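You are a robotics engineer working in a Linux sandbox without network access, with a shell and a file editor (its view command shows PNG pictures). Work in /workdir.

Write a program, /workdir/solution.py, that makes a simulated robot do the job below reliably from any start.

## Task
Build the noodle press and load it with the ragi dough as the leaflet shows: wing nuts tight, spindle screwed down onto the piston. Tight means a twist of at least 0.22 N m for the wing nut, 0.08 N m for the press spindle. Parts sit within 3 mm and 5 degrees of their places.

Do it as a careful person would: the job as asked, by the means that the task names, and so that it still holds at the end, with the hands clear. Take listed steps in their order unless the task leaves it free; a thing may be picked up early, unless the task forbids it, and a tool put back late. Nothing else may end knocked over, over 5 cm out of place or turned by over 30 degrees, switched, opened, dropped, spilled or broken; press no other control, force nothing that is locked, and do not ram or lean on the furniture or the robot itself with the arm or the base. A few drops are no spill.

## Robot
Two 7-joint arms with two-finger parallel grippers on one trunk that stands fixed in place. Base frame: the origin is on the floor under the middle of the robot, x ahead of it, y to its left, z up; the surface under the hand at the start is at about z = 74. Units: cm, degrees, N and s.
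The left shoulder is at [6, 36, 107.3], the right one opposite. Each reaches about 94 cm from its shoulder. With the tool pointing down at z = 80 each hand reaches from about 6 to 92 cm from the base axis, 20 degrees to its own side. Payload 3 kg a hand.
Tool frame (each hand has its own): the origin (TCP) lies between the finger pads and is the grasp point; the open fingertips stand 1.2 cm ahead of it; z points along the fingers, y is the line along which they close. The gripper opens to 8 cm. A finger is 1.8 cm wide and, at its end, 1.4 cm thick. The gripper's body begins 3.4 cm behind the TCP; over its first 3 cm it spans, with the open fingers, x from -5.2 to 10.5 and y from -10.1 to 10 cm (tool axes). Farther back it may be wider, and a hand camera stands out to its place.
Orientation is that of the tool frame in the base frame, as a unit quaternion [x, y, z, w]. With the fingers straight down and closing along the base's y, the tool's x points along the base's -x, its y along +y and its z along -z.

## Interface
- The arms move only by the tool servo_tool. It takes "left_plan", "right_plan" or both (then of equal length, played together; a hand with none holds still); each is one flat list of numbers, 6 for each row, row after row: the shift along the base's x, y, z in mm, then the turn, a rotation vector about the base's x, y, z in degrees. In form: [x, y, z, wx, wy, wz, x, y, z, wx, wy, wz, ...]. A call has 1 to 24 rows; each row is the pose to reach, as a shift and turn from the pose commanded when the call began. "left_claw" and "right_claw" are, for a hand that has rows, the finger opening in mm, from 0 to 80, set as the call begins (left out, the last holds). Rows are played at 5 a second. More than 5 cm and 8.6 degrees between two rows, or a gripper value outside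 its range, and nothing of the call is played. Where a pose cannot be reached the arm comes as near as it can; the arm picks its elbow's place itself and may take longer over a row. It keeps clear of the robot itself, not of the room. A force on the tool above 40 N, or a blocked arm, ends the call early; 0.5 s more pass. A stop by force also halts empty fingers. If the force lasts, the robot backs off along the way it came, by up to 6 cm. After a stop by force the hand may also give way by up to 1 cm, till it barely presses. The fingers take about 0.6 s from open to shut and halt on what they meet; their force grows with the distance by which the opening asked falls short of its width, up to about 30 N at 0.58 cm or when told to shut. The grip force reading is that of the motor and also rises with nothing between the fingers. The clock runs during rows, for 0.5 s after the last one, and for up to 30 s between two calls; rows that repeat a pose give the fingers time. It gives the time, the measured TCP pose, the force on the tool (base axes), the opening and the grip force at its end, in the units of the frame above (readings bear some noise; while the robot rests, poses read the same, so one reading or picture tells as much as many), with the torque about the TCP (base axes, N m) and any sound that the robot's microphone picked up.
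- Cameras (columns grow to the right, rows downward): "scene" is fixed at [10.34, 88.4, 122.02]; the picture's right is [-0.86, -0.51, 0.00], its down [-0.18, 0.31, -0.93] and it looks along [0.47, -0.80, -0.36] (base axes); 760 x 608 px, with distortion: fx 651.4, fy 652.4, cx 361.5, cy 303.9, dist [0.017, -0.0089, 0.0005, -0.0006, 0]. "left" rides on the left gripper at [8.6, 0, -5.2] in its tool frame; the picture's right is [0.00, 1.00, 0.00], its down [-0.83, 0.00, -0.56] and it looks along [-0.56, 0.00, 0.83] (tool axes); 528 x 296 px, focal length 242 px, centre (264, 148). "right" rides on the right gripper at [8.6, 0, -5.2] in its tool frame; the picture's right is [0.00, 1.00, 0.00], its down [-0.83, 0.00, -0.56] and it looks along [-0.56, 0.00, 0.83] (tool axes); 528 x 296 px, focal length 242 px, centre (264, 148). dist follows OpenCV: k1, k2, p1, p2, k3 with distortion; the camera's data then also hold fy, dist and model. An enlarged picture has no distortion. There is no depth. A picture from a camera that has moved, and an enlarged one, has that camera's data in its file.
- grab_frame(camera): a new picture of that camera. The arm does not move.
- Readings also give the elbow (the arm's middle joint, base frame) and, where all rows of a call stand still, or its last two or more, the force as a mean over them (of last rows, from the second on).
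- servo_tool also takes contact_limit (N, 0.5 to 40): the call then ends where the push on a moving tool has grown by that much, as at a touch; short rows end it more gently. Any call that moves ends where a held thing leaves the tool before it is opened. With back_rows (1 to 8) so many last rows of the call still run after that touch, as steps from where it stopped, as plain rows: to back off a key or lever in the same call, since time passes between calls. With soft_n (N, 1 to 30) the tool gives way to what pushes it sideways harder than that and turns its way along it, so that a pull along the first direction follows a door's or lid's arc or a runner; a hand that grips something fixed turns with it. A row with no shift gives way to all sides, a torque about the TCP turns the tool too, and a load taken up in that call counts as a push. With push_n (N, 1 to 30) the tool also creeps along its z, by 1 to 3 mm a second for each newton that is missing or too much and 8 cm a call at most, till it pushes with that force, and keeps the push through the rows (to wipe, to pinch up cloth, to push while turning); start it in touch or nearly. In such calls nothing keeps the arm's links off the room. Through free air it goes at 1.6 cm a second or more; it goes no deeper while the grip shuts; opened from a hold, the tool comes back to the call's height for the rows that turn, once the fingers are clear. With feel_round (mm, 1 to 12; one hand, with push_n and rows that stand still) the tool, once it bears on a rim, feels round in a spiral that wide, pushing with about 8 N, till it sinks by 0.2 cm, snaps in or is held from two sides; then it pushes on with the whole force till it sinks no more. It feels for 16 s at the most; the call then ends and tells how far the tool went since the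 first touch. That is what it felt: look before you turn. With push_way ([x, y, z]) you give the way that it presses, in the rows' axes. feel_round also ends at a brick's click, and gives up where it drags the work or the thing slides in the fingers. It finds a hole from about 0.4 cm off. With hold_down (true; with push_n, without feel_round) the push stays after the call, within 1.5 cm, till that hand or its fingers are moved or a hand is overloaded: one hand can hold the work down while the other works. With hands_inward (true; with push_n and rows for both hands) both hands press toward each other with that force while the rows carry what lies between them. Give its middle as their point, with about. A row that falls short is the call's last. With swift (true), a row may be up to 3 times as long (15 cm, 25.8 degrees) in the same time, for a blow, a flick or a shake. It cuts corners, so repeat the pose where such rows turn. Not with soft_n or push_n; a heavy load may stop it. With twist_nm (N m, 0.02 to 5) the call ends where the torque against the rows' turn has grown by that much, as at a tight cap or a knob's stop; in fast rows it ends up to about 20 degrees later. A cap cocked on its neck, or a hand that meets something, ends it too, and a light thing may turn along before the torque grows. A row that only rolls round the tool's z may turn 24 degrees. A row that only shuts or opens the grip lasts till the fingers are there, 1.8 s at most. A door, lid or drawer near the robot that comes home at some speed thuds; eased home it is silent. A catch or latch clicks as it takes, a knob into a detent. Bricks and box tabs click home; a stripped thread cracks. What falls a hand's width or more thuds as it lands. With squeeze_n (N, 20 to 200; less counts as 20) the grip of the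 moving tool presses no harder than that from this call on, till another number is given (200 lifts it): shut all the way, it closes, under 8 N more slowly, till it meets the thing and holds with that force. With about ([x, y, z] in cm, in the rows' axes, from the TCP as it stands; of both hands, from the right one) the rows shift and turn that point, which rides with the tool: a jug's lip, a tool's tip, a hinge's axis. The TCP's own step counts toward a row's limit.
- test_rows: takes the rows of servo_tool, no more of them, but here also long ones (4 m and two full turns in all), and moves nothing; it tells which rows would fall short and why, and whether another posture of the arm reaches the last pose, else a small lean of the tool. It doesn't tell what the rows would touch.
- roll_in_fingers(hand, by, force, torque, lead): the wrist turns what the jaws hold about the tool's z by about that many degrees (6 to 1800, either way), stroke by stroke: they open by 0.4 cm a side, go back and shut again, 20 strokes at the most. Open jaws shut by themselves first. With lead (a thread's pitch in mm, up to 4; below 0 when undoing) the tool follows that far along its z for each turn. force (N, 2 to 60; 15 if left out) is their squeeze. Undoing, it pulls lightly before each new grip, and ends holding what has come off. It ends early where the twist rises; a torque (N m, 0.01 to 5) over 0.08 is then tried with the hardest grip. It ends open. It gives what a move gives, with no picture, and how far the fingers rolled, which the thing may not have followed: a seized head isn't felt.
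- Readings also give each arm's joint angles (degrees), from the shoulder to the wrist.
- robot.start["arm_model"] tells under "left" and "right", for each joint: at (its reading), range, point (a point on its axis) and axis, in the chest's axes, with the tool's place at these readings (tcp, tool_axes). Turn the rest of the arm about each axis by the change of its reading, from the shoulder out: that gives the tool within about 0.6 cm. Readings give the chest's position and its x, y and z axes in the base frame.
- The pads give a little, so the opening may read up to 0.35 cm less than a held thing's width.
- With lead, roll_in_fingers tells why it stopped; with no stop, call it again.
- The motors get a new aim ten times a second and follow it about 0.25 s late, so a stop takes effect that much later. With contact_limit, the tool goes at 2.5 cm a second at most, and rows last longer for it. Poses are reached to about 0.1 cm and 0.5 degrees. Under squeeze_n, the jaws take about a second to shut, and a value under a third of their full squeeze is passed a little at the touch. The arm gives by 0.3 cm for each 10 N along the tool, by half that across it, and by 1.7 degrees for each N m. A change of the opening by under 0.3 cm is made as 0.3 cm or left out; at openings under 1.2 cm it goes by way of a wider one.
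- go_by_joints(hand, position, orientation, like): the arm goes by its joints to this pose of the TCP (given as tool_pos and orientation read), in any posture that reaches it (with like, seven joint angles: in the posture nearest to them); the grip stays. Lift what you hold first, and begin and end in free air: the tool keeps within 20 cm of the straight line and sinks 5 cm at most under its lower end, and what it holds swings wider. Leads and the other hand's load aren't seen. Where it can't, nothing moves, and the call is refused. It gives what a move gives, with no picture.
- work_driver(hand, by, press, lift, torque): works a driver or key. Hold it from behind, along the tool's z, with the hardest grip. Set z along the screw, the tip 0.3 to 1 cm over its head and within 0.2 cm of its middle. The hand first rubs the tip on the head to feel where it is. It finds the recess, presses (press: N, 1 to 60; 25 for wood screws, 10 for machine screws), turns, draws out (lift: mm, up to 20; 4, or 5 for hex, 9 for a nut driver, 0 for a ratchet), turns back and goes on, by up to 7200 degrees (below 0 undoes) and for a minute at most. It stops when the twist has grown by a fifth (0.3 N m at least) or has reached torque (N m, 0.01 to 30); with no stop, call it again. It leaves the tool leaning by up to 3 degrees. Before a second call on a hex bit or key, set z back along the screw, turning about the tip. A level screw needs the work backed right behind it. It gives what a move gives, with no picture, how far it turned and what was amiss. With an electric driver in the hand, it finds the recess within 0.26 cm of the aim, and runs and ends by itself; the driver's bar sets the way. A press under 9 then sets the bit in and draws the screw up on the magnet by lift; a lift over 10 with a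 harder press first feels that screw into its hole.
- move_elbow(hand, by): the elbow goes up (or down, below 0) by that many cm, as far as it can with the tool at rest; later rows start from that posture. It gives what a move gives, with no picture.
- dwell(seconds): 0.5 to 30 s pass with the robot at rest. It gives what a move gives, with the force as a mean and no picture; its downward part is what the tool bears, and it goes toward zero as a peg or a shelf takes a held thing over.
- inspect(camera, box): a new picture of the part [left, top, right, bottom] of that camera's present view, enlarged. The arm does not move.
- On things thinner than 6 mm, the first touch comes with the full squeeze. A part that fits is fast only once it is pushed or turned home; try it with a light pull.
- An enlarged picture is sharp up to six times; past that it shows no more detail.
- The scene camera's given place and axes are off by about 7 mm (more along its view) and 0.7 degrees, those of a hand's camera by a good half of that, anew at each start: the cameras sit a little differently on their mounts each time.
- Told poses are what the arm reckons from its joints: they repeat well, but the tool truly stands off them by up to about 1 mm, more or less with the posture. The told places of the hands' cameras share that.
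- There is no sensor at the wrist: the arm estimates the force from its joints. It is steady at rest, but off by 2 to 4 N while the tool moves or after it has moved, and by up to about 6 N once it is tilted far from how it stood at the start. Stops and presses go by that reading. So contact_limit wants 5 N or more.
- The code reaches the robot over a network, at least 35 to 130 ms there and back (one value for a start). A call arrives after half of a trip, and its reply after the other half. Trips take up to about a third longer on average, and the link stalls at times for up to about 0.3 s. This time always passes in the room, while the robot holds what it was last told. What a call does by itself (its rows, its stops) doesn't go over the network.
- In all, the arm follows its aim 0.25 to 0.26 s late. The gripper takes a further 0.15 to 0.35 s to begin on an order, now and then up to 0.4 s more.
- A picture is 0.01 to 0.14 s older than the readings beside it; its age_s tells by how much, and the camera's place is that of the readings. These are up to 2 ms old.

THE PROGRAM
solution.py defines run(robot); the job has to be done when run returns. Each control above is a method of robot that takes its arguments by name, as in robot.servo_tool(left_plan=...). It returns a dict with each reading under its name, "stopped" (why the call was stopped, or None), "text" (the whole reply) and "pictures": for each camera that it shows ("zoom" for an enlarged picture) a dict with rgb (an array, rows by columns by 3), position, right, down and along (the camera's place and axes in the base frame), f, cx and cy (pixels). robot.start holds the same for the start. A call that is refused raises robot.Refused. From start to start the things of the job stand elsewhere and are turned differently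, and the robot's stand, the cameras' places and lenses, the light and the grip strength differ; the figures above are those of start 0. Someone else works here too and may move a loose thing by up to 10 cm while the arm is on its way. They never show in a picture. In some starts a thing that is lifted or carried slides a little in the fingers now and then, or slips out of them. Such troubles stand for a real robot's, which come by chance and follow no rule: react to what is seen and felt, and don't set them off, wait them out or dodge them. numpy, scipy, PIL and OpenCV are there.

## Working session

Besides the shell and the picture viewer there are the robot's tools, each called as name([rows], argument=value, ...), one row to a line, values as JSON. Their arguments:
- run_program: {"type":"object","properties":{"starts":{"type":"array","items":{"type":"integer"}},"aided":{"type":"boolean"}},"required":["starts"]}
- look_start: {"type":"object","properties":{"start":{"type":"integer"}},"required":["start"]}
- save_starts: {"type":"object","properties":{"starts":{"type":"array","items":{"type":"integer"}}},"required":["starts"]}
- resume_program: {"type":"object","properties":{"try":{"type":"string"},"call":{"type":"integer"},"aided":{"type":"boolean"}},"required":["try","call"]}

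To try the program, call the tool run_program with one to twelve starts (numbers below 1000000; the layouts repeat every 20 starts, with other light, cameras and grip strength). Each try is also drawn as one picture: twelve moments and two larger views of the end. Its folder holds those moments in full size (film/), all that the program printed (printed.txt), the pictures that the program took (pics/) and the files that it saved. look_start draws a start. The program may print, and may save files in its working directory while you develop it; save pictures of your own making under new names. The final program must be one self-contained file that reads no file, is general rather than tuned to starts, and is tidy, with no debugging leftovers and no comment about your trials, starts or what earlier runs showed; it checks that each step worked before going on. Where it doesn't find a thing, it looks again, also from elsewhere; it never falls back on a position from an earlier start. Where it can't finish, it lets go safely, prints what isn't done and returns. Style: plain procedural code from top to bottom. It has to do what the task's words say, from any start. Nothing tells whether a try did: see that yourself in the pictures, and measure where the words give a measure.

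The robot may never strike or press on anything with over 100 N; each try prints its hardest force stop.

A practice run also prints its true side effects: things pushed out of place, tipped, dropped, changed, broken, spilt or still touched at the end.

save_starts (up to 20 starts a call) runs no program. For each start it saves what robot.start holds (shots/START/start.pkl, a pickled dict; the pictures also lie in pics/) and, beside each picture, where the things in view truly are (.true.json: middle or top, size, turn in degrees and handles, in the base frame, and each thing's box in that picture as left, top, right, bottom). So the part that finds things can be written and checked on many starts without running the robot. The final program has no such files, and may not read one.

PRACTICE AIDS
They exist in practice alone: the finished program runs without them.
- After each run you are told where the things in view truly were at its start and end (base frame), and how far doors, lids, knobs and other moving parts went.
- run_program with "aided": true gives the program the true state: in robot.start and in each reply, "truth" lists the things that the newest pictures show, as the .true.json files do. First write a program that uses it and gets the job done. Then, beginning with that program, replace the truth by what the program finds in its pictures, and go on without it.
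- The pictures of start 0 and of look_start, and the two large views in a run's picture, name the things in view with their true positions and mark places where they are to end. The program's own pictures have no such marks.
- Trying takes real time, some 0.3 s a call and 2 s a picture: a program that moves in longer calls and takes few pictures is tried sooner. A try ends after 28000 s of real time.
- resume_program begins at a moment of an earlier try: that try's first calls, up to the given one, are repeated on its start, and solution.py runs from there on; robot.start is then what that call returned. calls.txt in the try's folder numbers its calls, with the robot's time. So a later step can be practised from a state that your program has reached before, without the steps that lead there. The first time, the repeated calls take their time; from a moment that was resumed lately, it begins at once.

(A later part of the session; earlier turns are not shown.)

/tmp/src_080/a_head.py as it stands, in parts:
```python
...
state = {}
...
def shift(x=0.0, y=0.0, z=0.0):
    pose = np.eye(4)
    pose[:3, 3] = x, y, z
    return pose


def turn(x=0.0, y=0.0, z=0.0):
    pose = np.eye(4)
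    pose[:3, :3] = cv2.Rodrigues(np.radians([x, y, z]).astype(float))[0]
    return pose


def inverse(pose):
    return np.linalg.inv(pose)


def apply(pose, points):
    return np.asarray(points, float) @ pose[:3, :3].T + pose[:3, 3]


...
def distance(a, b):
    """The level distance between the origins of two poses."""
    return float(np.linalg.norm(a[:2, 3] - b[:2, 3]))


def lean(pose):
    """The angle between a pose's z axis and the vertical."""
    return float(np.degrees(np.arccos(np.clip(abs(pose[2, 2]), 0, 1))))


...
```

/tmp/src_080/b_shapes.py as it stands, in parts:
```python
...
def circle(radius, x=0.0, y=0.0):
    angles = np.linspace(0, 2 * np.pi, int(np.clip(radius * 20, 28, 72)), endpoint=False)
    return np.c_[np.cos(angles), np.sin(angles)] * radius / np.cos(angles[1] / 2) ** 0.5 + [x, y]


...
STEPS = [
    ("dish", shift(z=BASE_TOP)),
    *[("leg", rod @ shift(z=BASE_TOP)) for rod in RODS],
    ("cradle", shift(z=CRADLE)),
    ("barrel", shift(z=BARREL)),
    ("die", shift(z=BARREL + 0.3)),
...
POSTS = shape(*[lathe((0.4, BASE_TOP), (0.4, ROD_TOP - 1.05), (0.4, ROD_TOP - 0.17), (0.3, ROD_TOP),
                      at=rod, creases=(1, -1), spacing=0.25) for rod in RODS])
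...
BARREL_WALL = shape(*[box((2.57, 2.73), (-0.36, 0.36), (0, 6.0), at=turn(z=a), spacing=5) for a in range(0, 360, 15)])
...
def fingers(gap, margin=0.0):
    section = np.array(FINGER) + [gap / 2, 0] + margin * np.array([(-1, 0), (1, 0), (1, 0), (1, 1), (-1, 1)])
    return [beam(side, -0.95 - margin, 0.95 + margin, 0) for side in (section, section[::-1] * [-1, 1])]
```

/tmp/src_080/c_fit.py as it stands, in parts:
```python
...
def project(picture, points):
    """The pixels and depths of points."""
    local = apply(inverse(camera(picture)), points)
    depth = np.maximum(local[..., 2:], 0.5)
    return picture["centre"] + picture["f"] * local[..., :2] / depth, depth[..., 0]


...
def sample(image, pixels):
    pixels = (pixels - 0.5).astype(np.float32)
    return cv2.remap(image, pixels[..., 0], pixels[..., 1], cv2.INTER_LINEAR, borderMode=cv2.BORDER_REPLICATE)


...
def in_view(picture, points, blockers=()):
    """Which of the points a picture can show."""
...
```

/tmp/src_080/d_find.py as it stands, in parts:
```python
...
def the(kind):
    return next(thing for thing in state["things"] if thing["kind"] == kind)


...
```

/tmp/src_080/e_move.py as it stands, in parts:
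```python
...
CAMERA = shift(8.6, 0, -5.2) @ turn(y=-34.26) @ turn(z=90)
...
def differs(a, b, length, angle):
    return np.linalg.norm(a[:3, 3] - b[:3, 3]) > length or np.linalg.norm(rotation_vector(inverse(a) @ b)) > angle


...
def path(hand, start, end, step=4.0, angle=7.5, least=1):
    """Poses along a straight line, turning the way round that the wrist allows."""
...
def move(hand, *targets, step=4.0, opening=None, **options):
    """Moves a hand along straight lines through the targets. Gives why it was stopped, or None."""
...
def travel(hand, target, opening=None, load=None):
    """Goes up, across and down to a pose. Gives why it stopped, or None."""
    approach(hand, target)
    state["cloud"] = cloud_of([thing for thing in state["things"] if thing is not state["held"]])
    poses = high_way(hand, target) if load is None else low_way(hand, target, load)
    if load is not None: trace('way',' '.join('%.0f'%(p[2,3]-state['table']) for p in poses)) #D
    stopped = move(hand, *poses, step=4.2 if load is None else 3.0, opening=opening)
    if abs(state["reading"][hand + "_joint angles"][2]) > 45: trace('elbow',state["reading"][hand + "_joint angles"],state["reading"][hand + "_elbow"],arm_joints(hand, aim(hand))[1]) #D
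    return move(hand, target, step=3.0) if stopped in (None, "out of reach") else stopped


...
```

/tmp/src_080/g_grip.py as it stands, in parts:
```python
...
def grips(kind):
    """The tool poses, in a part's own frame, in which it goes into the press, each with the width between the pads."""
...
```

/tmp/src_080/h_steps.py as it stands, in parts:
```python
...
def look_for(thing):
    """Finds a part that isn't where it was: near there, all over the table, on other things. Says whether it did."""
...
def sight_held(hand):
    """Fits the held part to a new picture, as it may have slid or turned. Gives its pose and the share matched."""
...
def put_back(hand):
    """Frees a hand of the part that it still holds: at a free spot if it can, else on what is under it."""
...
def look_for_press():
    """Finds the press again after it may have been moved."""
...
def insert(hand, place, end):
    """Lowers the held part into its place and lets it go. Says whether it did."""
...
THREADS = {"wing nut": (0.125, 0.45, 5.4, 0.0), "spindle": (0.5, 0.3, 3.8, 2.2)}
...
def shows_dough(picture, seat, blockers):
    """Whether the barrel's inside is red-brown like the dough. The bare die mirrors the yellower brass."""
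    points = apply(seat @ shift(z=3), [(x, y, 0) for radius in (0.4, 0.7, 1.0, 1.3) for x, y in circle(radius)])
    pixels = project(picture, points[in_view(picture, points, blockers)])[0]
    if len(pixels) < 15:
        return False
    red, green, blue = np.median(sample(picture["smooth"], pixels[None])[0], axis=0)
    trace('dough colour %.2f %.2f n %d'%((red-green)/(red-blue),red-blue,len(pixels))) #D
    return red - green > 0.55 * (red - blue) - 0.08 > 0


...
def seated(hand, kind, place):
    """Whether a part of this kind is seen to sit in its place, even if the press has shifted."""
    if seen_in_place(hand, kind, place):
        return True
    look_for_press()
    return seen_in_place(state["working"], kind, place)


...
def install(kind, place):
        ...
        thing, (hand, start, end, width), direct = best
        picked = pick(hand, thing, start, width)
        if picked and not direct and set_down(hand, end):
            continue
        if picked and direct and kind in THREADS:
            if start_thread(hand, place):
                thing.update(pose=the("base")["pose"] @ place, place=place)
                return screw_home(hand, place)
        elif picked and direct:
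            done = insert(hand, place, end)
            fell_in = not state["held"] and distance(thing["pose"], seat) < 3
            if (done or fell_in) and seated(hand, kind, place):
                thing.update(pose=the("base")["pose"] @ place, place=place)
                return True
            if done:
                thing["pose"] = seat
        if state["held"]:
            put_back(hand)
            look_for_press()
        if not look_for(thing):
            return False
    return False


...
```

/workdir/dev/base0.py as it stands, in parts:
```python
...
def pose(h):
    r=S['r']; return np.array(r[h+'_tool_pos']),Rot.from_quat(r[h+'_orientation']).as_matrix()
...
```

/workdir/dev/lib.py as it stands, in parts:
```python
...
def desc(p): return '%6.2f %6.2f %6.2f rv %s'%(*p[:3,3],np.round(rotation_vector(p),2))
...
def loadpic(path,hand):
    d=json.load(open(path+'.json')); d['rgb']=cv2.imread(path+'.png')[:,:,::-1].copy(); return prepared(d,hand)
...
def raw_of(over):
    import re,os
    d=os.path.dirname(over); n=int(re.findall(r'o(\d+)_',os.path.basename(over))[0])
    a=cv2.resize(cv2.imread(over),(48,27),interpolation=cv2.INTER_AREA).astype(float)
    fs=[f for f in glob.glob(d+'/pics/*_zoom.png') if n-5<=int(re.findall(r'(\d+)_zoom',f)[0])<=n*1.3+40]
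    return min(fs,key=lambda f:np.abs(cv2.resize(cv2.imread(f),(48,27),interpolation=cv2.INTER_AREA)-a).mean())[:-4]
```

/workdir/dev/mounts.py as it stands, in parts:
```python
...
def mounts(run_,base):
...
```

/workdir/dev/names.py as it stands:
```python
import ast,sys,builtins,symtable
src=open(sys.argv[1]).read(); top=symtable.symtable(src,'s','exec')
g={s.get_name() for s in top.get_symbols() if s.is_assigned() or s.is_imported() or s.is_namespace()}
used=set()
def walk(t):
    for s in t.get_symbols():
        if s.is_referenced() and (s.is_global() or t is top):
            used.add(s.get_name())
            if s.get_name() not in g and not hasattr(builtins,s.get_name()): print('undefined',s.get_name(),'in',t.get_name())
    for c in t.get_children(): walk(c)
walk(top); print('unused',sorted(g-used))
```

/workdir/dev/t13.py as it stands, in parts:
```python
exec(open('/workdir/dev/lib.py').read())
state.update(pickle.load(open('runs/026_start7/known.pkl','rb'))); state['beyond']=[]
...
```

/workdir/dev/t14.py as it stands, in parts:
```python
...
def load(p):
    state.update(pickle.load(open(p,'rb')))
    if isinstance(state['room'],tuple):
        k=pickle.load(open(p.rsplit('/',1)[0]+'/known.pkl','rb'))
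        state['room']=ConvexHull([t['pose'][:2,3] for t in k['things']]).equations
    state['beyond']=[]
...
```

View /tmp/m1.png

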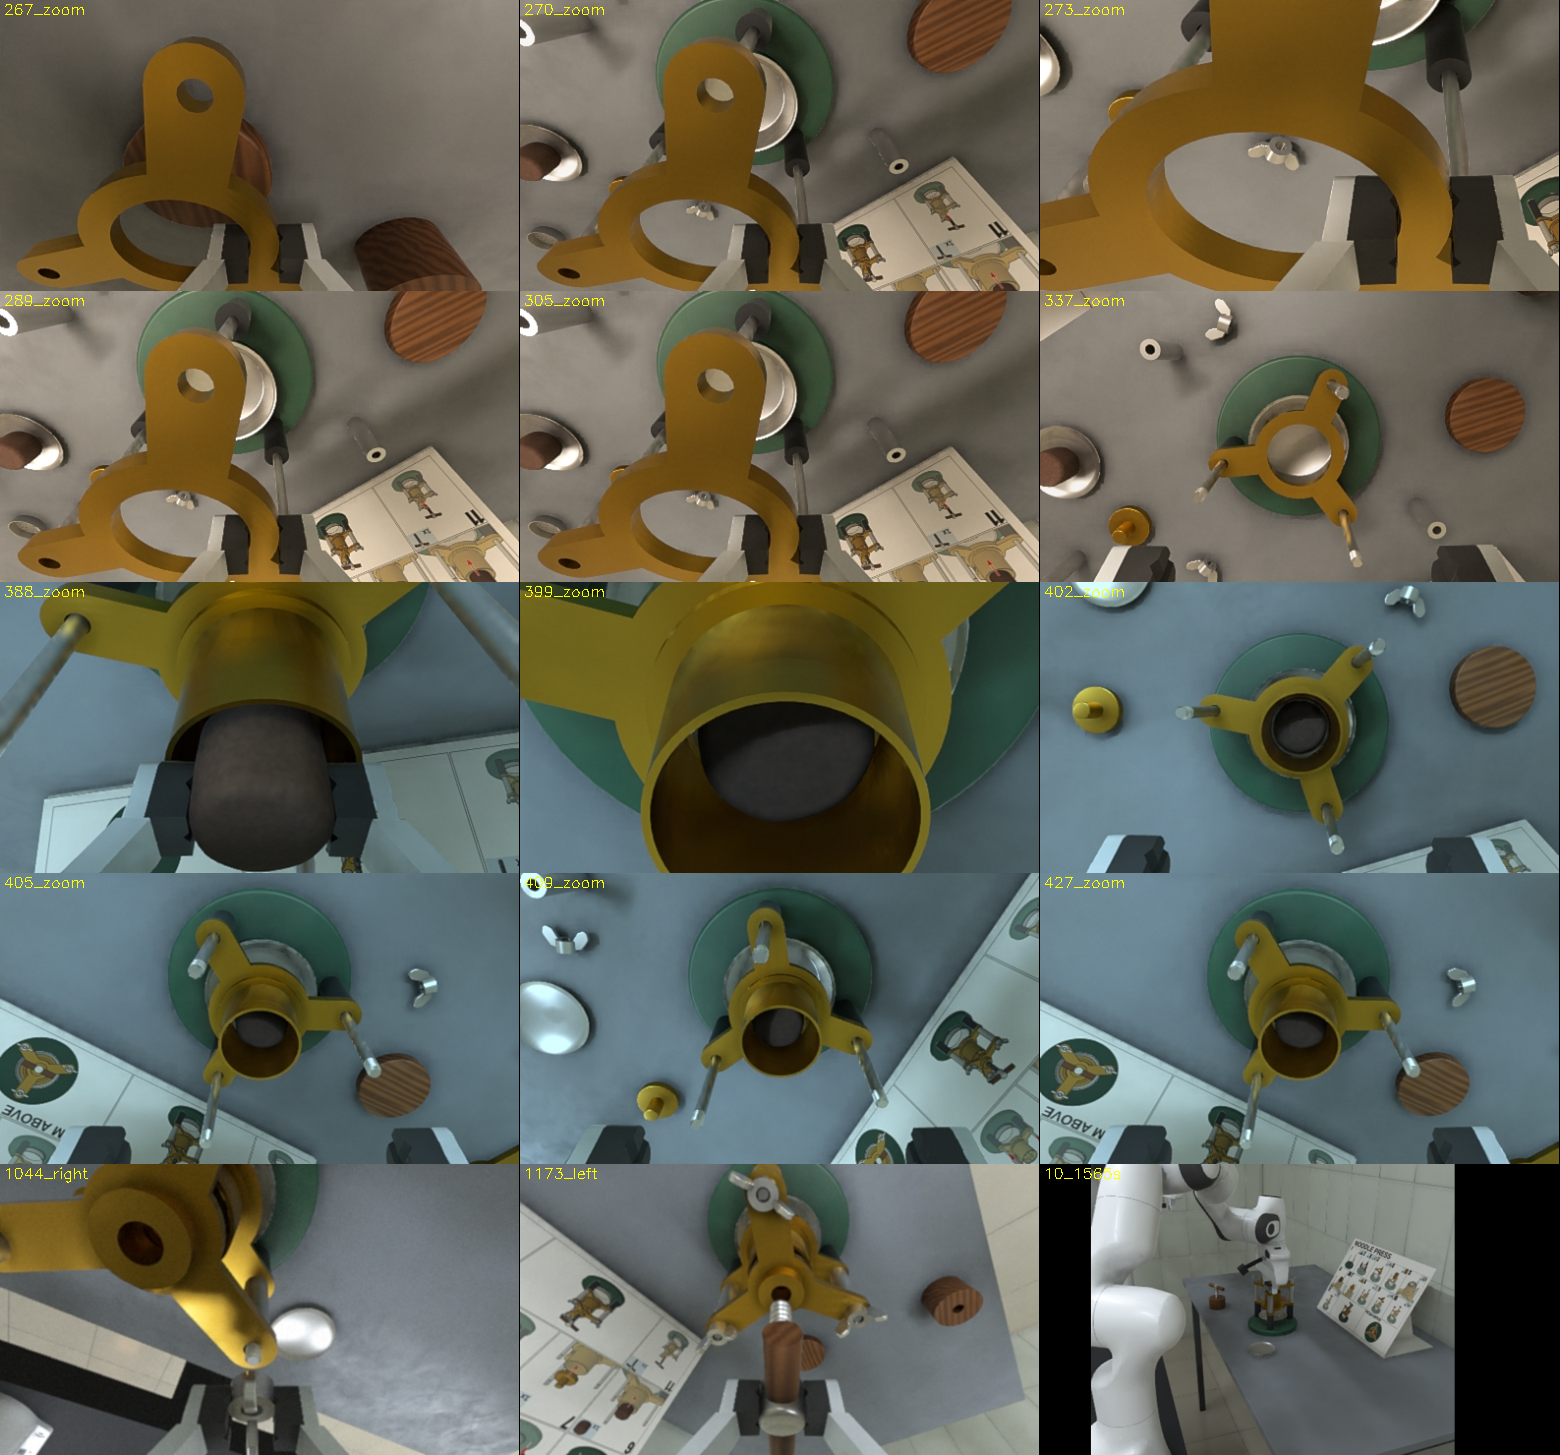

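```bash
cd /workdir && cat > dev/t42.py <<'E'
exec(open('dev/t14.py').read().split("if __name__")[0]); exec(open('dev/mounts.py').read())
_ov=overlay
def overlay(*a,**k): pass
def true_error(*a): return ''
def trace(*a): pass
b=mounts('080_start220',shift(61.5,4.5,74)@turn(z=6))
state['things']=[{'kind':'block','pose':shift(0,0,0)}]
best=None
pic=loadpic('runs/080_start220/pics/265_zoom','left'); 
for n in (265,267,270,289,305):
    pic=loadpic(f'runs/080_start220/pics/{n}_zoom','left'); frame=pic['told']@inverse(CAMERA)
    pic['blockers']=[({"solids": fingers(1.1, 0.15), "middle": np.zeros(3), "radius": 9}, frame)]
    tool=lambda h: frame; gap=lambda h:1.1; close_up=lambda *a:pic
    state['held']={'kind':'cradle'}
    if best is None:
        res=[]
        for g,_ in grips('cradle'):
            state['grip']=inverse(g); res.append((sight_held('left'),g))
        (pose,share),g=max(res,key=lambda r:r[0][1]); best=g
    else: pose,share=sight_held('left')
    print(n,desc(inverse(frame)@pose@best),'%.2f'%share,'in base',desc(inverse(b)@pose),'lean %.1f'%lean(pose)); state['grip']=inverse(frame)@pose
E
python dev/t42.py; grep -h "stuck\|wiggle" runs/0[67]*/trace.txt | awk '{print $3,$4}' | awk '$1=="stuck"{print $2}' | sort -n | uniq -c | awk '{printf "%s:%s ",$2,$1}'; echo; for f in runs/0[67]*/trace.txt; do awk -v f=$f '/=====/{k=$5" "$6} /stuck/{print f,k,$4}' $f; done | awk '{c[$2" "$3]=c[$2" "$3]" "$NF} END{for(k in c) print k,c[k]}' | cut -c1-200 | sort | head -40
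```

```text
right ['080', '084', '088', '092', '097', '101']   0.07  -0.25  -0.54 rv [0.24 0.28 0.14]  61.48   4.53  74.01 rv [0.01 0.02 5.98] [0.85 0.85 0.82 0.84 0.84 0.82]
left ['110', '114', '117', '121', '126', '129', '133']  -0.16  -0.26  -0.29 rv [0.28 0.11 0.08]  61.43   4.55  74.06 rv [0.02 0.03 6.  ] [0.84 0.81 0.89 0.92 0.89 0.86 0.81]
265   0.02   0.02   0.01 rv [ 0.29 -0.2  -1.97] 0.97 in base   9.81  17.84   1.30 rv [ -0.38  -0.22 115.76] lean 0.3
267   0.04   0.04  -0.01 rv [ 0.19 -0.17 -1.99] 0.97 in base   9.75  17.88   4.29 rv [ -0.05  -0.12 115.82] lean 0.1
270   0.06   0.04  -0.02 rv [ 0.15 -0.13 -2.02] 0.96 in base  -0.07   0.10  17.46 rv [0.45 0.11 0.35] lean 0.5
289   0.07   0.04  -0.03 rv [-0.22 -0.42 -1.96] 0.97 in base   0.03   0.14  17.84 rv [ 0.5  -0.37  0.29] lean 0.6
305   0.07   0.05  -0.04 rv [-0.23 -0.41 -2.01] 0.97 in base   0.02   0.16  17.83 rv [ 0.51 -0.37  0.33] lean 0.6
-1.64:1 -1.29:1 -1.28:1 -1.27:3 -1.25:1 -1.24:1 -1.23:3 -1.22:3 -1.21:2 -1.20:2 -1.19:3 -1.18:10 -1.17:4 -1.16:19 -1.15:13 -1.14:11 -1.13:17 -1.12:16 -1.11:4 -1.10:4 -1.09:7 -1.08:6 -1.07:2 -1.06:1 -1.04:1 -1.03:1 -1.02:1 -0.85:1 -0.42:1 -0.38:1 -0.24:1 -0.20:1 -0.19:1 -0.16:1 -0.15:1 -0.14:1 -0.13:2 -0.12:1 -0.11:1 -0.08:2 -0.06:3 -0.05:1 -0.04:1 -0.03:2 0.02:1 0.43:1 0.75:1 0.89:1 0.93:1 1.08:2 1.20:1 
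-0.14   -0.14
cradle -0.24  -0.24
cradle -1.12  -1.12
cradle -1.13  -1.13
cradle -1.14  -1.14
cradle -1.17  -1.17
cradle -1.24  -1.24
cradle -1.64  -1.64
head plate  -1.21 -1.27 -0.16 -1.28 -0.42 -1.23 -1.17 -0.19 -0.04 -1.13 -1.27 -1.12 -1.20 -1.23 -1.15 -0.11 -0.13 -0.05 -1.16 -1.29 -1.21 -1.22 -1.22
leg -0.03  -0.03
leg -0.06  -0.06
leg -0.08  -0.08 -0.08
leg -0.13  -0.13
leg -1.07  -1.07
leg -1.08  -1.08
leg -1.10  -1.10 -1.10 -1.10 -1.10
leg -1.12  -1.12 -1.12 -1.12
leg -1.13  -1.13 -1.13 -1.13 -1.13 -1.13 -1.13 -1.13 -1.13 -1.13 -1.13
leg -1.14  -1.14 -1.14 -1.14 -1.14 -1.14 -1.14
leg -1.15  -1.15 -1.15 -1.15 -1.15 -1.15
leg -1.16  -1.16 -1.16 -1.16 -1.16 -1.16 -1.16 -1.16 -1.16 -1.16 -1.16 -1.16 -1.16
leg -1.17  -1.17 -1.17
leg -1.18  -1.18 -1.18 -1.18 -1.18 -1.18
leg -1.19  -1.19 -1.19 -1.19
leg -1.20  -1.20
leg -1.22  -1.22
leg -1.27  -1.27
sleeve -0.03  -0.03
sleeve -0.06  -0.06 -0.06
sleeve -0.12  -0.12
sleeve -0.15  -0.15
sleeve -0.20  -0.20
sleeve -0.38  -0.38
sleeve -1.02  -1.02
sleeve -1.03  -1.03
sleeve -1.04  -1.04
sleeve -1.06  -1.06
sleeve -1.07  -1.07
sleeve -1.08  -1.08 -1.08 -1.08 -1.08 -1.08
sleeve -1.09  -1.09 -1.09 -1.09 -1.09 -1.09 -1.09 -1.09
```

```bash
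cd /workdir && ls runs/*/o*_seated_dough.jpg | wc -l; ls runs/*/o*_seated_die.jpg | wc -l; ls runs/*/s07.pkl | wc -l; grep -h "dough colour" runs/*/trace.txt | awk '{print $5,$6}' | sort -k2 -n | awk '{printf "(%s %s) ",$1,$2}'; ls dev/*.py | tr '\n' ' '; grep -l "shows_dough" dev/*.py
```

```text
123
161
115
(0.68 0.30) (0.64 0.35) (0.68 0.38) (0.74 0.38) (0.65 0.40) (0.60 0.41) (0.65 0.42) (0.73 0.43) (0.50 0.44) (0.54 0.45) (0.61 0.47) (0.69 0.47) (0.60 0.48) (0.62 0.48) (0.65 0.48) (0.56 0.49) (0.58 0.49) (0.61 0.49) (0.61 0.49) (0.62 0.49) (0.62 0.50) (0.59 0.51) (0.66 0.51) (0.62 0.52) (0.67 0.52) (0.62 0.53) (0.56 0.54) (0.60 0.54) (0.63 0.55) (0.60 0.56) (0.62 0.56) (0.67 0.56) (0.63 0.58) (0.56 0.59) (0.59 0.59) (0.60 0.59) (0.61 0.59) (0.61 0.59) (0.57 0.60) (0.60 0.60) (0.58 0.61) (0.64 0.61) (0.66 0.61) (0.53 0.63) (0.61 0.63) (0.57 0.64) (0.60 0.64) (0.59 0.65) (0.64 0.66) (0.59 0.67) (0.57 0.68) (0.58 0.69) (0.60 0.71) (0.54 0.72) (0.60 0.77) (0.58 0.84) (0.61 0.86) dev/base0.py dev/cal1.py dev/cal2.py dev/cal3.py dev/cal4.py dev/dbg.py dev/dims.py dev/drops.py dev/drops2.py dev/e1.py dev/e2.py dev/e3.py dev/fit0.py dev/leaf.py dev/lib.py dev/mo.py dev/mos.py dev/mounts.py dev/names.py dev/near.py dev/r1.py dev/s1.py dev/sub.py dev/t1.py dev/t10.py dev/t11.py dev/t12.py dev/t13.py dev/t14.py dev/t2.py dev/t20.py dev/t21.py dev/t22.py dev/t23.py dev/t24.py dev/t25.py dev/t26.py dev/t27.py dev/t28.py dev/t29.py dev/t3.py dev/t30.py dev/t31.py dev/t32.py dev/t33.py dev/t4.py dev/t40.py dev/t41.py dev/t42.py dev/t5.py dev/t6.py dev/t7.py dev/t8.py dev/t9.py dev/util.py dev/v1.py dev/v2.py dev/v3.py dev/x0.py dev/x1.py dev/x10.py dev/x11.py dev/x12.py dev/x13.py dev/x14.py dev/x15.py dev/x16.py dev/x17.py dev/x18.py dev/x19.py dev/x2.py dev/x20.py dev/x21.py dev/x22.py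 dev/x23.py dev/x24.py dev/x25.py dev/x26.py dev/x27.py dev/x28.py dev/x29.py dev/x3.py dev/x30.py dev/x31.py dev/x32.py dev/x33.py dev/x34.py dev/x35.py dev/x4.py dev/x5.py dev/x6.py dev/x7.py dev/x8.py dev/x9.py 
```

```bash
cd /workdir && sed -n 228,252p runs/080_start220/calls.txt | awk '{printf "%s:%s:%s ",$1,$2,substr($4,1,3)}'; echo; cat runs/06[4-9]*/trace.txt runs/07*/trace.txt | grep "STOP\|   >" | sed 's/^\[[0-9 ]*\] //; s/[0-9.]\+/N/g; s/left\|right/H/g' | sort | uniq -c | sort -rn | head -20 | cut -c1-260; python - <<'E'
import glob,re,numpy as np
E=[];O=[]
for f in sorted(glob.glob('/workdir/runs/06[4-9]*/trace.txt')+glob.glob('/workdir/runs/07*/trace.txt')):
    L=open(f).read().split('\n')
    for i,l in enumerate(L):
        if '] err ' in l:
            v=np.array([float(x) for x in re.findall(r'-?\d+\.?\d*',l.split('err')[1])]); v[2]-=0.4; E.append(v)
            if np.linalg.norm(v[:3])>0.25: print(f.split('/')[-2],l)
        if 'OFFAIM' in l: O.append((f.split('/')[-2],l))
E=np.array(E); print(len(E),np.percentile(np.linalg.norm(E[:,:3],axis=1),[50,90,99,100]).round(2),np.percentile(np.linalg.norm(E[:,3:],axis=1),[50,90,99,100]).round(2))
print(len(O)); seen=set()
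for r,l in O:
    k=(r,l.split(']')[0])
    if k not in seen and len(seen)<25: seen.add(k); print(r,l[:130])
E
```

```text
228:362.0:ser 229:362.1:ins 230:363.4:ser 231:363.5:ins 232:368.4:ser 233:369.4:ser 234:369.6:ins 235:369.8:gra 236:369.9:ins 237:371.0:ser 238:373.9:ser 239:375.2:ser 240:376.5:ser 241:380.1:ser 242:383.7:ser 243:387.4:ser 244:388.4:ser 245:392.0:ser 246:395.7:ser 247:399.3:ser 248:400.3:ser 249:401.9:ser 250:403.0:ser 251:403.1:ins 252:403.3:gra 
    409 STOP stopped in row N (H hand): the force on the tool changed by as much as was asked; the commanded p
    318 STOP stopped in row N (H hand): the force on the tool changed by as much as was asked; the commanded 
     95 STOP stopped in row N (H hand): the torque grew by the amount asked; the commanded pose is now the me
     92 STOP stopped in row N (H hand): the torque grew by the amount asked; the commanded pose is now the mea
     77 STOP stopped in row N (H hand): the held thing H the tool; the commanded pose is now the measured 
     49 STOP stopped in row N (H hand): the force on the tool changed by as much as was asked; the commanded
     42 STOP stopped in row N (H hand): the held thing H the tool; the commanded pose is now the measured o
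     23    > servo_tool H hand out of reach, approached as far as the arm can: row N (row N: the arm would meet the other arm; short by N cm and N degrees)
     21    > servo_tool H hand out of reach, approached as far as the arm can: row N (row N: joint N, N at its end (N is at the shoulder); short by N cm and N degrees)
     11    > test_rows H hand would fall short: row N, N, N (row N: the arm would meet the other arm; short by N cm and N degrees; no clear posture reaches the last pose from here; it does with the tool turned by 
      7    > servo_tool H hand out of reach, approached as far as the arm can: row N (row N: the arm is stretched; short by N cm and N degrees)
      6    > test_rows H hand would fall short: row N, N, N (row N: the arm would meet the other arm; short by N cm and N degrees; no clear posture reaches the last pose from here; it does with the tool turned by [
      5 STOP stopped in row N (H hand): the held thing H the tool; the commanded pose is now the measured
      3 STOP stopped in row N (H hand): the torque grew by the amount asked; the commanded pose is now the m
      3    > test_rows H hand would fall short: row N, N, N (row N: joint N at its end (N is at the shoulder); short by N cm and N degrees; another posture of the arm reaches the last pose)
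      2 STOP stopped in row N (H hand): the force on the tool passed its limit at N N (the readings are from 
      2 STOP stopped in row N (H hand): the force on the tool passed its limit at N N (the readings are from
      2    > test_rows H hand would fall short: row N, N, N, N (row N: the arm would meet the other arm; short by N cm and N degrees; no clear posture reaches the last pose from here; it does with the tool turned by
      2    > test_rows H hand would fall short: row N, N, N (row N: the arm would meet the other arm; short by N cm and N degrees; no clear posture reaches the last pose from here; it does with the tool turned by [-
      2    > test_rows H hand would fall short: row N, N (row N: the arm would meet the other arm; short by N cm and N degrees; no clear posture reaches the last pose from here; it does with the tool turned by [N,
066_start139 [539 745] err [-0.04  0.13  0.73] [ 0.01 -0.28  0.2 ]
815 [0.07 0.13 0.2  0.36] [0.31 0.52 0.67 1.01]
324
066_start121 [514 745] OFFAIM left  -0.08   0.06  -0.51 rv [-0.01 -0.32 -0.  ] 10.3440804327886
066_start122 [111 190] OFFAIM right  12.85  -0.23  -0.05 rv [ 0.08  0.41 16.25] 1.8973665961010275
066_start122 [112 193] OFFAIM right  10.68  -0.32   0.00 rv [ 0.16 -0.16 13.8 ] 1.1575836902790226
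066_start122 [113 193] OFFAIM right  10.68  -0.32   0.00 rv [ 0.16 -0.16 13.8 ] 1.1575836902790226
066_start122 [115 195] OFFAIM right   2.20   9.75  -0.01 rv [ 0.36 -0.1  73.3 ] 1.1357816691600546
066_start122 [116 195] OFFAIM right   2.20   9.75  -0.01 rv [ 0.36 -0.1  73.3 ] 1.1357816691600546
066_start123 [404 533] OFFAIM right  -0.01   0.13  -0.51 rv [ 0.56  0.22 -0.19] 11.46167527022119
066_start124 [77 91] OFFAIM right  -1.05  -3.00  -0.23 rv [  8.36  -0.05 -51.96] 1.2688577540449522
066_start124 [78 92] OFFAIM right  -6.52  -0.35  -0.96 rv [  17.62   -0.3  -107.88] 0.714142842854285
066_start124 [466 644] OFFAIM right  -0.01  -0.02  -0.57 rv [-0.07  0.02  0.11] 8.702873088813831
066_start127 [507 687] OFFAIM right  -0.07   0.03  -0.54 rv [ 0.29  0.31 -0.01] 9.060353193998566
066_start128 [1051 1505] OFFAIM left  -0.26   0.16   0.40 rv [ 0.05 -0.38  0.12] 8.714929718592114
066_start129 [110 180] OFFAIM right  11.32  -3.25   0.05 rv [ 0.34  0.12 13.2 ] 1.0862780491200215
066_start129 [111 180] OFFAIM right  11.33  -3.27   0.03 rv [ 0.16 -0.02 13.2 ] 1.148912529307606
066_start129 [112 180] OFFAIM right  11.33  -3.27   0.03 rv [ 0.16 -0.02 13.2 ] 1.148912529307606
066_start129 [114 183] OFFAIM right  10.38   3.05   0.03 rv [ 0.24  0.11 42.68] 1.1532562594670794
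066_start129 [115 183] OFFAIM right  10.38   3.05   0.03 rv [ 0.24  0.11 42.68] 1.1532562594670794
066_start129 [117 188] OFFAIM right   4.51   6.25  -0.07 rv [ 0.27  0.02 63.06] 1.445683229480096
066_start129 [118 188] OFFAIM right   4.51   6.25  -0.07 rv [ 0.27  0.02 63.06] 1.445683229480096
066_start145 [213 329] OFFAIM right  -0.05  -0.02  -0.50 rv [ 0.08 -0.12  0.13] 11.788977903109327
067_start151 [493 675] OFFAIM left  -0.10   0.05  -0.51 rv [-0.35  0.09  0.17] 13.292479076530457
067_start153 [517 788] OFFAIM right   0.01   0.02  -0.52 rv [ 0.32 -0.04 -0.1 ] 11.902100654926423
067_start158 [943 1497] OFFAIM right  -1.04   0.17   0.52 rv [-46.73 -26.85  52.37] 3.6152454965050436
067_start160 [457 642] OFFAIM right  -0.10   0.00  -0.52 rv [ 0.17 -0.12 -0.28] 8.63075894692929
067_start169 [110 185] OFFAIM right  11.12  -3.55   0.04 rv [ 0.02  0.16 12.76] 0.9949874371066199
```

```bash
cd /workdir && cat > dev/t43.py <<'E'
exec(open('dev/t14.py').read().split("if __name__")[0]); exec(open('dev/mounts.py').read())
import os
def feats(pic,base):
    seat=base@STEPS[7][1]; barrel=base@STEPS[5][1]
    around=[(POSTS,base),(BARREL_WALL,barrel)]
    def med(points,bl,img):
        px=project(pic,points[in_view(pic,points,bl)])[0]
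        return np.median(sample(img,px[None])[0],axis=0) if len(px)>=10 else np.full(3,np.nan)
    inner=apply(seat@shift(z=3),[(x,y,0) for r in (0.4,0.7,1.0,1.3) for x,y in circle(r)])
    rim=apply(barrel,[(x,y,6.0) for x,y in circle(2.64)])
    raw=cv2.GaussianBlur(pic['rgb'].astype(np.float32),(0,0),1.0)
    return np.r_[med(inner,around,pic['smooth']),med(rim,[(POSTS,base)],pic['smooth']),med(inner,around,raw),med(rim,[(POSTS,base)],raw)]
rows=[]
for kind,pk in (('dough','s07'),('die','s06')):
    for o in sorted(glob.glob(f'runs/*/o*_seated_{kind}.jpg')):
        d=os.path.dirname(o)
        if not os.path.exists(f'{d}/{pk}.pkl'): continue
        try:
            load(f'{d}/{pk}.pkl'); f=raw_of(o)
        except Exception as e: continue
        pic=loadpic(f,state['working']); rows.append((kind,f,feats(pic,the('base')['pose'])))
b=mounts('080_start222',shift(52.3,19.9,74))
for n in (356,399,402,405,409,424,427,431):
    pic=loadpic(f'runs/080_start222/pics/{n}_zoom','right'); rows.append(('die' if n==356 else 'dough',f'runs/080_start222/pics/{n}_zoom',feats(pic,b)))
pickle.dump(rows,open('/tmp/colour.pkl','wb')); print(len(rows))
E
python dev/t43.py; python - <<'E'
import glob,json,re,numpy as np
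D=[]
for d in glob.glob('/workdir/runs/08*_start2*'):
    for f in glob.glob(d+'/pics/*_left.json')+glob.glob(d+'/pics/*_right.json'):
        n=int(re.findall(r'(\d+)_',f.split('/')[-1])[0])
        try: a=json.load(open(f'{d}/pics/{n-1:03d}_zoom.json')); b=json.load(open(f'{d}/pics/{n+1:03d}_zoom.json'))
        except Exception: continue
        D.append(np.linalg.norm(np.subtract(a['position'],b['position'])))
print(len(D),np.percentile(D,[50,90,99,100]))
E
```

```text
right ['076', '080', '084', '087']   0.29  -0.08   0.22 rv [-0.13 -0.01  0.04]  52.30  19.62  74.04 rv [-0.02  0.02 -0.33] [0.85 0.84 0.85 0.85]
left ['093', '097', '106', '110', '114', '120', '123', '127']  -0.04  -0.25  -0.38 rv [-0.04  0.09 -0.19]  52.21  19.86  74.08 rv [ 0.    0.03 -0.27] [0.57 0.25 0.86 0.78 0.87 0.86 0.87 0.82]
265
184 [0.01       0.01414214 0.02596903 0.04123106]
```

```bash
cd /workdir && cat > dev/t44.py <<'E'
import pickle,numpy as np,cv2
rows=pickle.load(open('/tmp/colour.pkl','rb'))
F=np.array([r[2] for r in rows]); y=np.array([r[0]=='dough' for r in rows]); ok=~np.isnan(F).any(1)
last=np.array(['080_' in r[1] for r in rows])
def panel(a,b,name):
    im=np.full((420,520,3),255,np.uint8)
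    lo=np.nanmin([a[ok],b[ok]],axis=1); hi=np.nanmax([a[ok],b[ok]],axis=1)
    for u,v,d,l in zip(a[ok],b[ok],y[ok],last[ok]):
        p=(int(20+480*(u-lo[0])/(hi[0]-lo[0])),int(400-360*(v-lo[1])/(hi[1]-lo[1])))
        cv2.circle(im,p,6 if l else 3,(0,0,220) if d else (200,100,0),1 if l else -1)
    cv2.putText(im,'%s x[%.2f %.2f] y[%.2f %.2f]'%(name,lo[0],hi[0],lo[1],hi[1]),(5,18),0,0.45,(0,0,0))
    return im
S,Rs,I,R=F[:,:3],F[:,3:6],F[:,6:9],F[:,9:12]
L=np.log(I+4); LR=np.log(R+4)
ims=[panel(S[:,0]-S[:,2],S[:,0]-S[:,1],'smooth r-b,r-g'),
     panel(S[:,0]-S[:,1],S[:,1]-S[:,2],'smooth r-g,g-b'),
     panel((S[:,0]-S[:,1])-(Rs[:,0]-Rs[:,1]),(S[:,1]-S[:,2])-(Rs[:,1]-Rs[:,2]),'rel smooth r-g,g-b'),
     panel(L[:,0]-L[:,1],L[:,1]-L[:,2],'log r-g,g-b'),
     panel((L[:,0]-L[:,1])-(LR[:,0]-LR[:,1]),(L[:,1]-L[:,2])-(LR[:,1]-LR[:,2]),'rel log r-g,g-b'),
     panel(L.mean(1)-LR.mean(1),(L[:,1]-L[:,2])-(LR[:,1]-LR[:,2]),'rel light,g-b')]
cv2.imwrite('/tmp/m1.png',np.vstack([np.hstack(ims[:3]),np.hstack(ims[3:])])); print(ok.sum(),y[ok].sum())
E
python dev/t44.py
```

```text
265 126
```

View /tmp/m1.png

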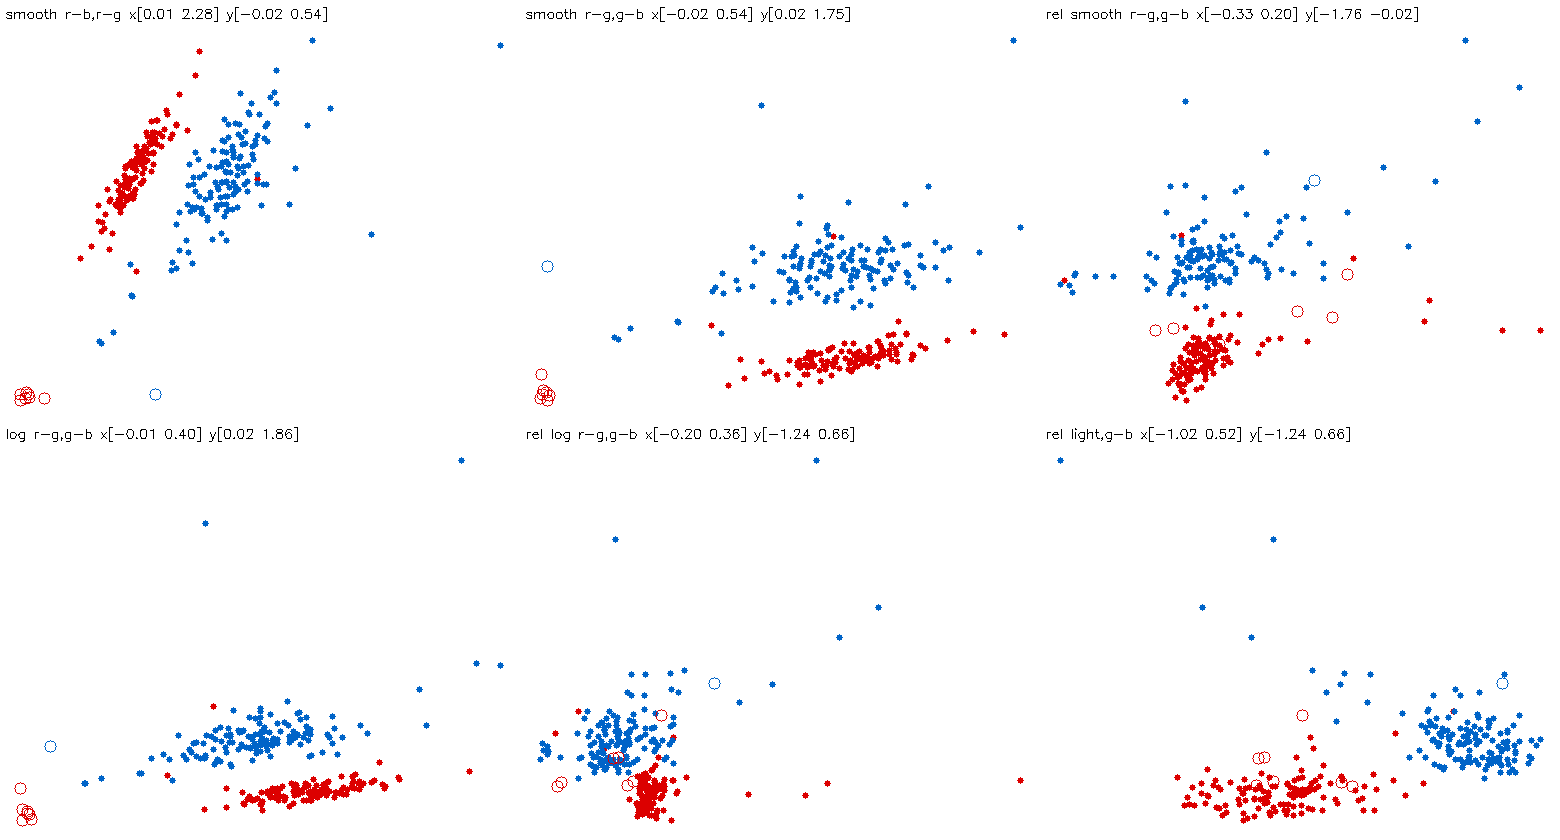

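```bash
cd /workdir && python - <<'E'
import sys
sys.path.insert(0,'/workdir/dev'); from sub import *
sub('h_steps.py','''    """Whether the barrel's inside is red-brown like the dough. The bare die mirrors the yellower brass."""''','''    """Whether the barrel's inside is dark and dull like the dough. The bare die is bright and mirrors the yellow brass."""''')
sub('h_steps.py','''    return red - green > 0.55 * (red - blue) - 0.08 > 0
''','''    return green - blue < 0.22 + 0.55 * (red - green) and green < np.median(picture["smooth"][..., 1])
''')
sub('e_move.py','''    return move(hand, target, step=3.0) if stopped in (None, "out of reach") else stopped
''','''    if stopped in (None, "out of reach"):
        stopped = move(hand, target, step=3.0)
    if not stopped and differs(tool(hand), target, 0.25, 2):
        trace('RESYNC',hand,desc(inverse(target)@tool(hand))) #D
        state["aim"][hand] = None
        stopped = move(hand, target)
    return stopped
''')
sub('h_steps.py','''        elif picked and direct:
            done = insert(hand, place, end)
            fell_in = not state["held"] and distance(thing["pose"], seat) < 3
            if (done or fell_in) and seated(hand, kind, place):
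                thing.update(pose=the("base")["pose"] @ place, place=place)
                return True
            if done:
                thing["pose"] = seat
        if state["held"]:
            put_back(hand)
            look_for_press()
        if not look_for(thing):
''','''        elif picked and direct and insert(hand, place, end):
            thing["pose"] = the("base")["pose"] @ place
        if state["held"]:
            put_back(hand)
            look_for_press()
        at_seat = kind not in THREADS and distance(thing["pose"], the("base")["pose"] @ place) < 3
        if at_seat and seated(state["working"], kind, place):
            thing.update(pose=the("base")["pose"] @ place, place=place)
            return True
        if not look_for(thing):
''')
E
cat > dev/t45.py <<'E'
exec(open('dev/t14.py').read().split("if __name__")[0])
rows=pickle.load(open('/tmp/colour.pkl','rb')); out=[]
for kind,f,v in rows:
    if np.isnan(v[:3]).any(): continue
    p=loadpic(f,'left'); r,g,b=v[:3]
    out.append((kind,f,0.22+0.55*(r-g)-(g-b),np.median(p['smooth'][...,1])-g))
for kind in ('dough','die'):
    o=[x for x in out if x[0]==kind]
    print(kind,len(o),'hue margin',np.percentile([x[2] for x in o],[0,2,10,50,90,98,100]),'dark',np.percentile([x[3] for x in o],[0,2,10,50,90,98,100]))
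    for x in o:
        if (x[2]>0 and x[3]>0)!=(kind=='dough') or '080_' in x[1] or kind=='dough' and x[3]<0.15: print('   ',x)
E
python dev/t45.py
```

```text
dough 126 hue margin [-0.408  0.053  0.124  0.185  0.23   0.251  0.277] dark [-0.139  0.323  0.354  0.49   0.68   0.801  0.929]
    ('dough', 'runs/053_start65/pics/369_zoom', np.float32(-0.40803993), np.float32(-0.13851738))
    ('dough', 'runs/053_start65/pics/372_zoom', np.float32(-0.061154008), np.float32(0.19706345))
    ('dough', 'runs/080_start222/pics/399_zoom', np.float32(0.06569916), np.float32(0.5583744))
    ('dough', 'runs/080_start222/pics/402_zoom', np.float32(0.19002327), np.float32(0.7437115))
    ('dough', 'runs/080_start222/pics/405_zoom', np.float32(0.16958505), np.float32(0.7596626))
    ('dough', 'runs/080_start222/pics/409_zoom', np.float32(0.15203108), np.float32(0.81873465))
    ('dough', 'runs/080_start222/pics/424_zoom', np.float32(0.1800801), np.float32(0.7887225))
    ('dough', 'runs/080_start222/pics/427_zoom', np.float32(0.15881199), np.float32(0.7571745))
    ('dough', 'runs/080_start222/pics/431_zoom', np.float32(0.14254594), np.float32(0.81420135))
die 139 hue margin [-1.233 -0.594 -0.387 -0.255 -0.122 -0.055 -0.015] dark [-0.288 -0.25  -0.192 -0.041  0.176  0.439  0.597]
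    ('die', 'runs/080_start222/pics/356_zoom', np.float32(-0.44768924), np.float32(-0.016345501))
```

```bash
cd /workdir && cat final.sh && ./final.sh; awk 'length>122' solution.py; wc -l solution.py; diff /tmp/final_5.py solution.py
```

```text
#!/bin/bash
cd /workdir; cat src/*.py | grep -v '#D$' > solution.py; python -c "compile(open('solution.py').read(),'s','exec')"; python dev/names.py solution.py
unused ['WING', 'filled', 'run']
    """Whether the barrel's inside is dark and dull like the dough. The bare die is bright and mirrors the yellow brass."""
2013 solution.py
973c973,978
<     return move(hand, target, step=3.0) if stopped in (None, "out of reach") else stopped
---
>     if stopped in (None, "out of reach"):
>         stopped = move(hand, target, step=3.0)
>     if not stopped and differs(tool(hand), target, 0.25, 2):
>         state["aim"][hand] = None
>         stopped = move(hand, target)
>     return stopped
1902c1907
<     """Whether the barrel's inside is red-brown like the dough. The bare die mirrors the yellower brass."""
---
>     """Whether the barrel's inside is dark and dull like the dough. The bare die is bright and mirrors the yellow brass."""
1908c1913
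<     return red - green > 0.55 * (red - blue) - 0.08 > 0
---
>     return green - blue < 0.22 + 0.55 * (red - green) and green < np.median(picture["smooth"][..., 1])
1975,1982c1980,1981
<         elif picked and direct:
<             done = insert(hand, place, end)
<             fell_in = not state["held"] and distance(thing["pose"], seat) < 3
<             if (done or fell_in) and seated(hand, kind, place):
<                 thing.update(pose=the("base")["pose"] @ place, place=place)
<                 return True
<             if done:
<                 thing["pose"] = seat
---
>         elif picked and direct and insert(hand, place, end):
>             thing["pose"] = the("base")["pose"] @ place
1985a1985,1988
>         at_seat = kind not in THREADS and distance(thing["pose"], the("base")["pose"] @ place) < 3
>         if at_seat and seated(state["working"], kind, place):
>             thing.update(pose=the("base")["pose"] @ place, place=place)
>             return True
```

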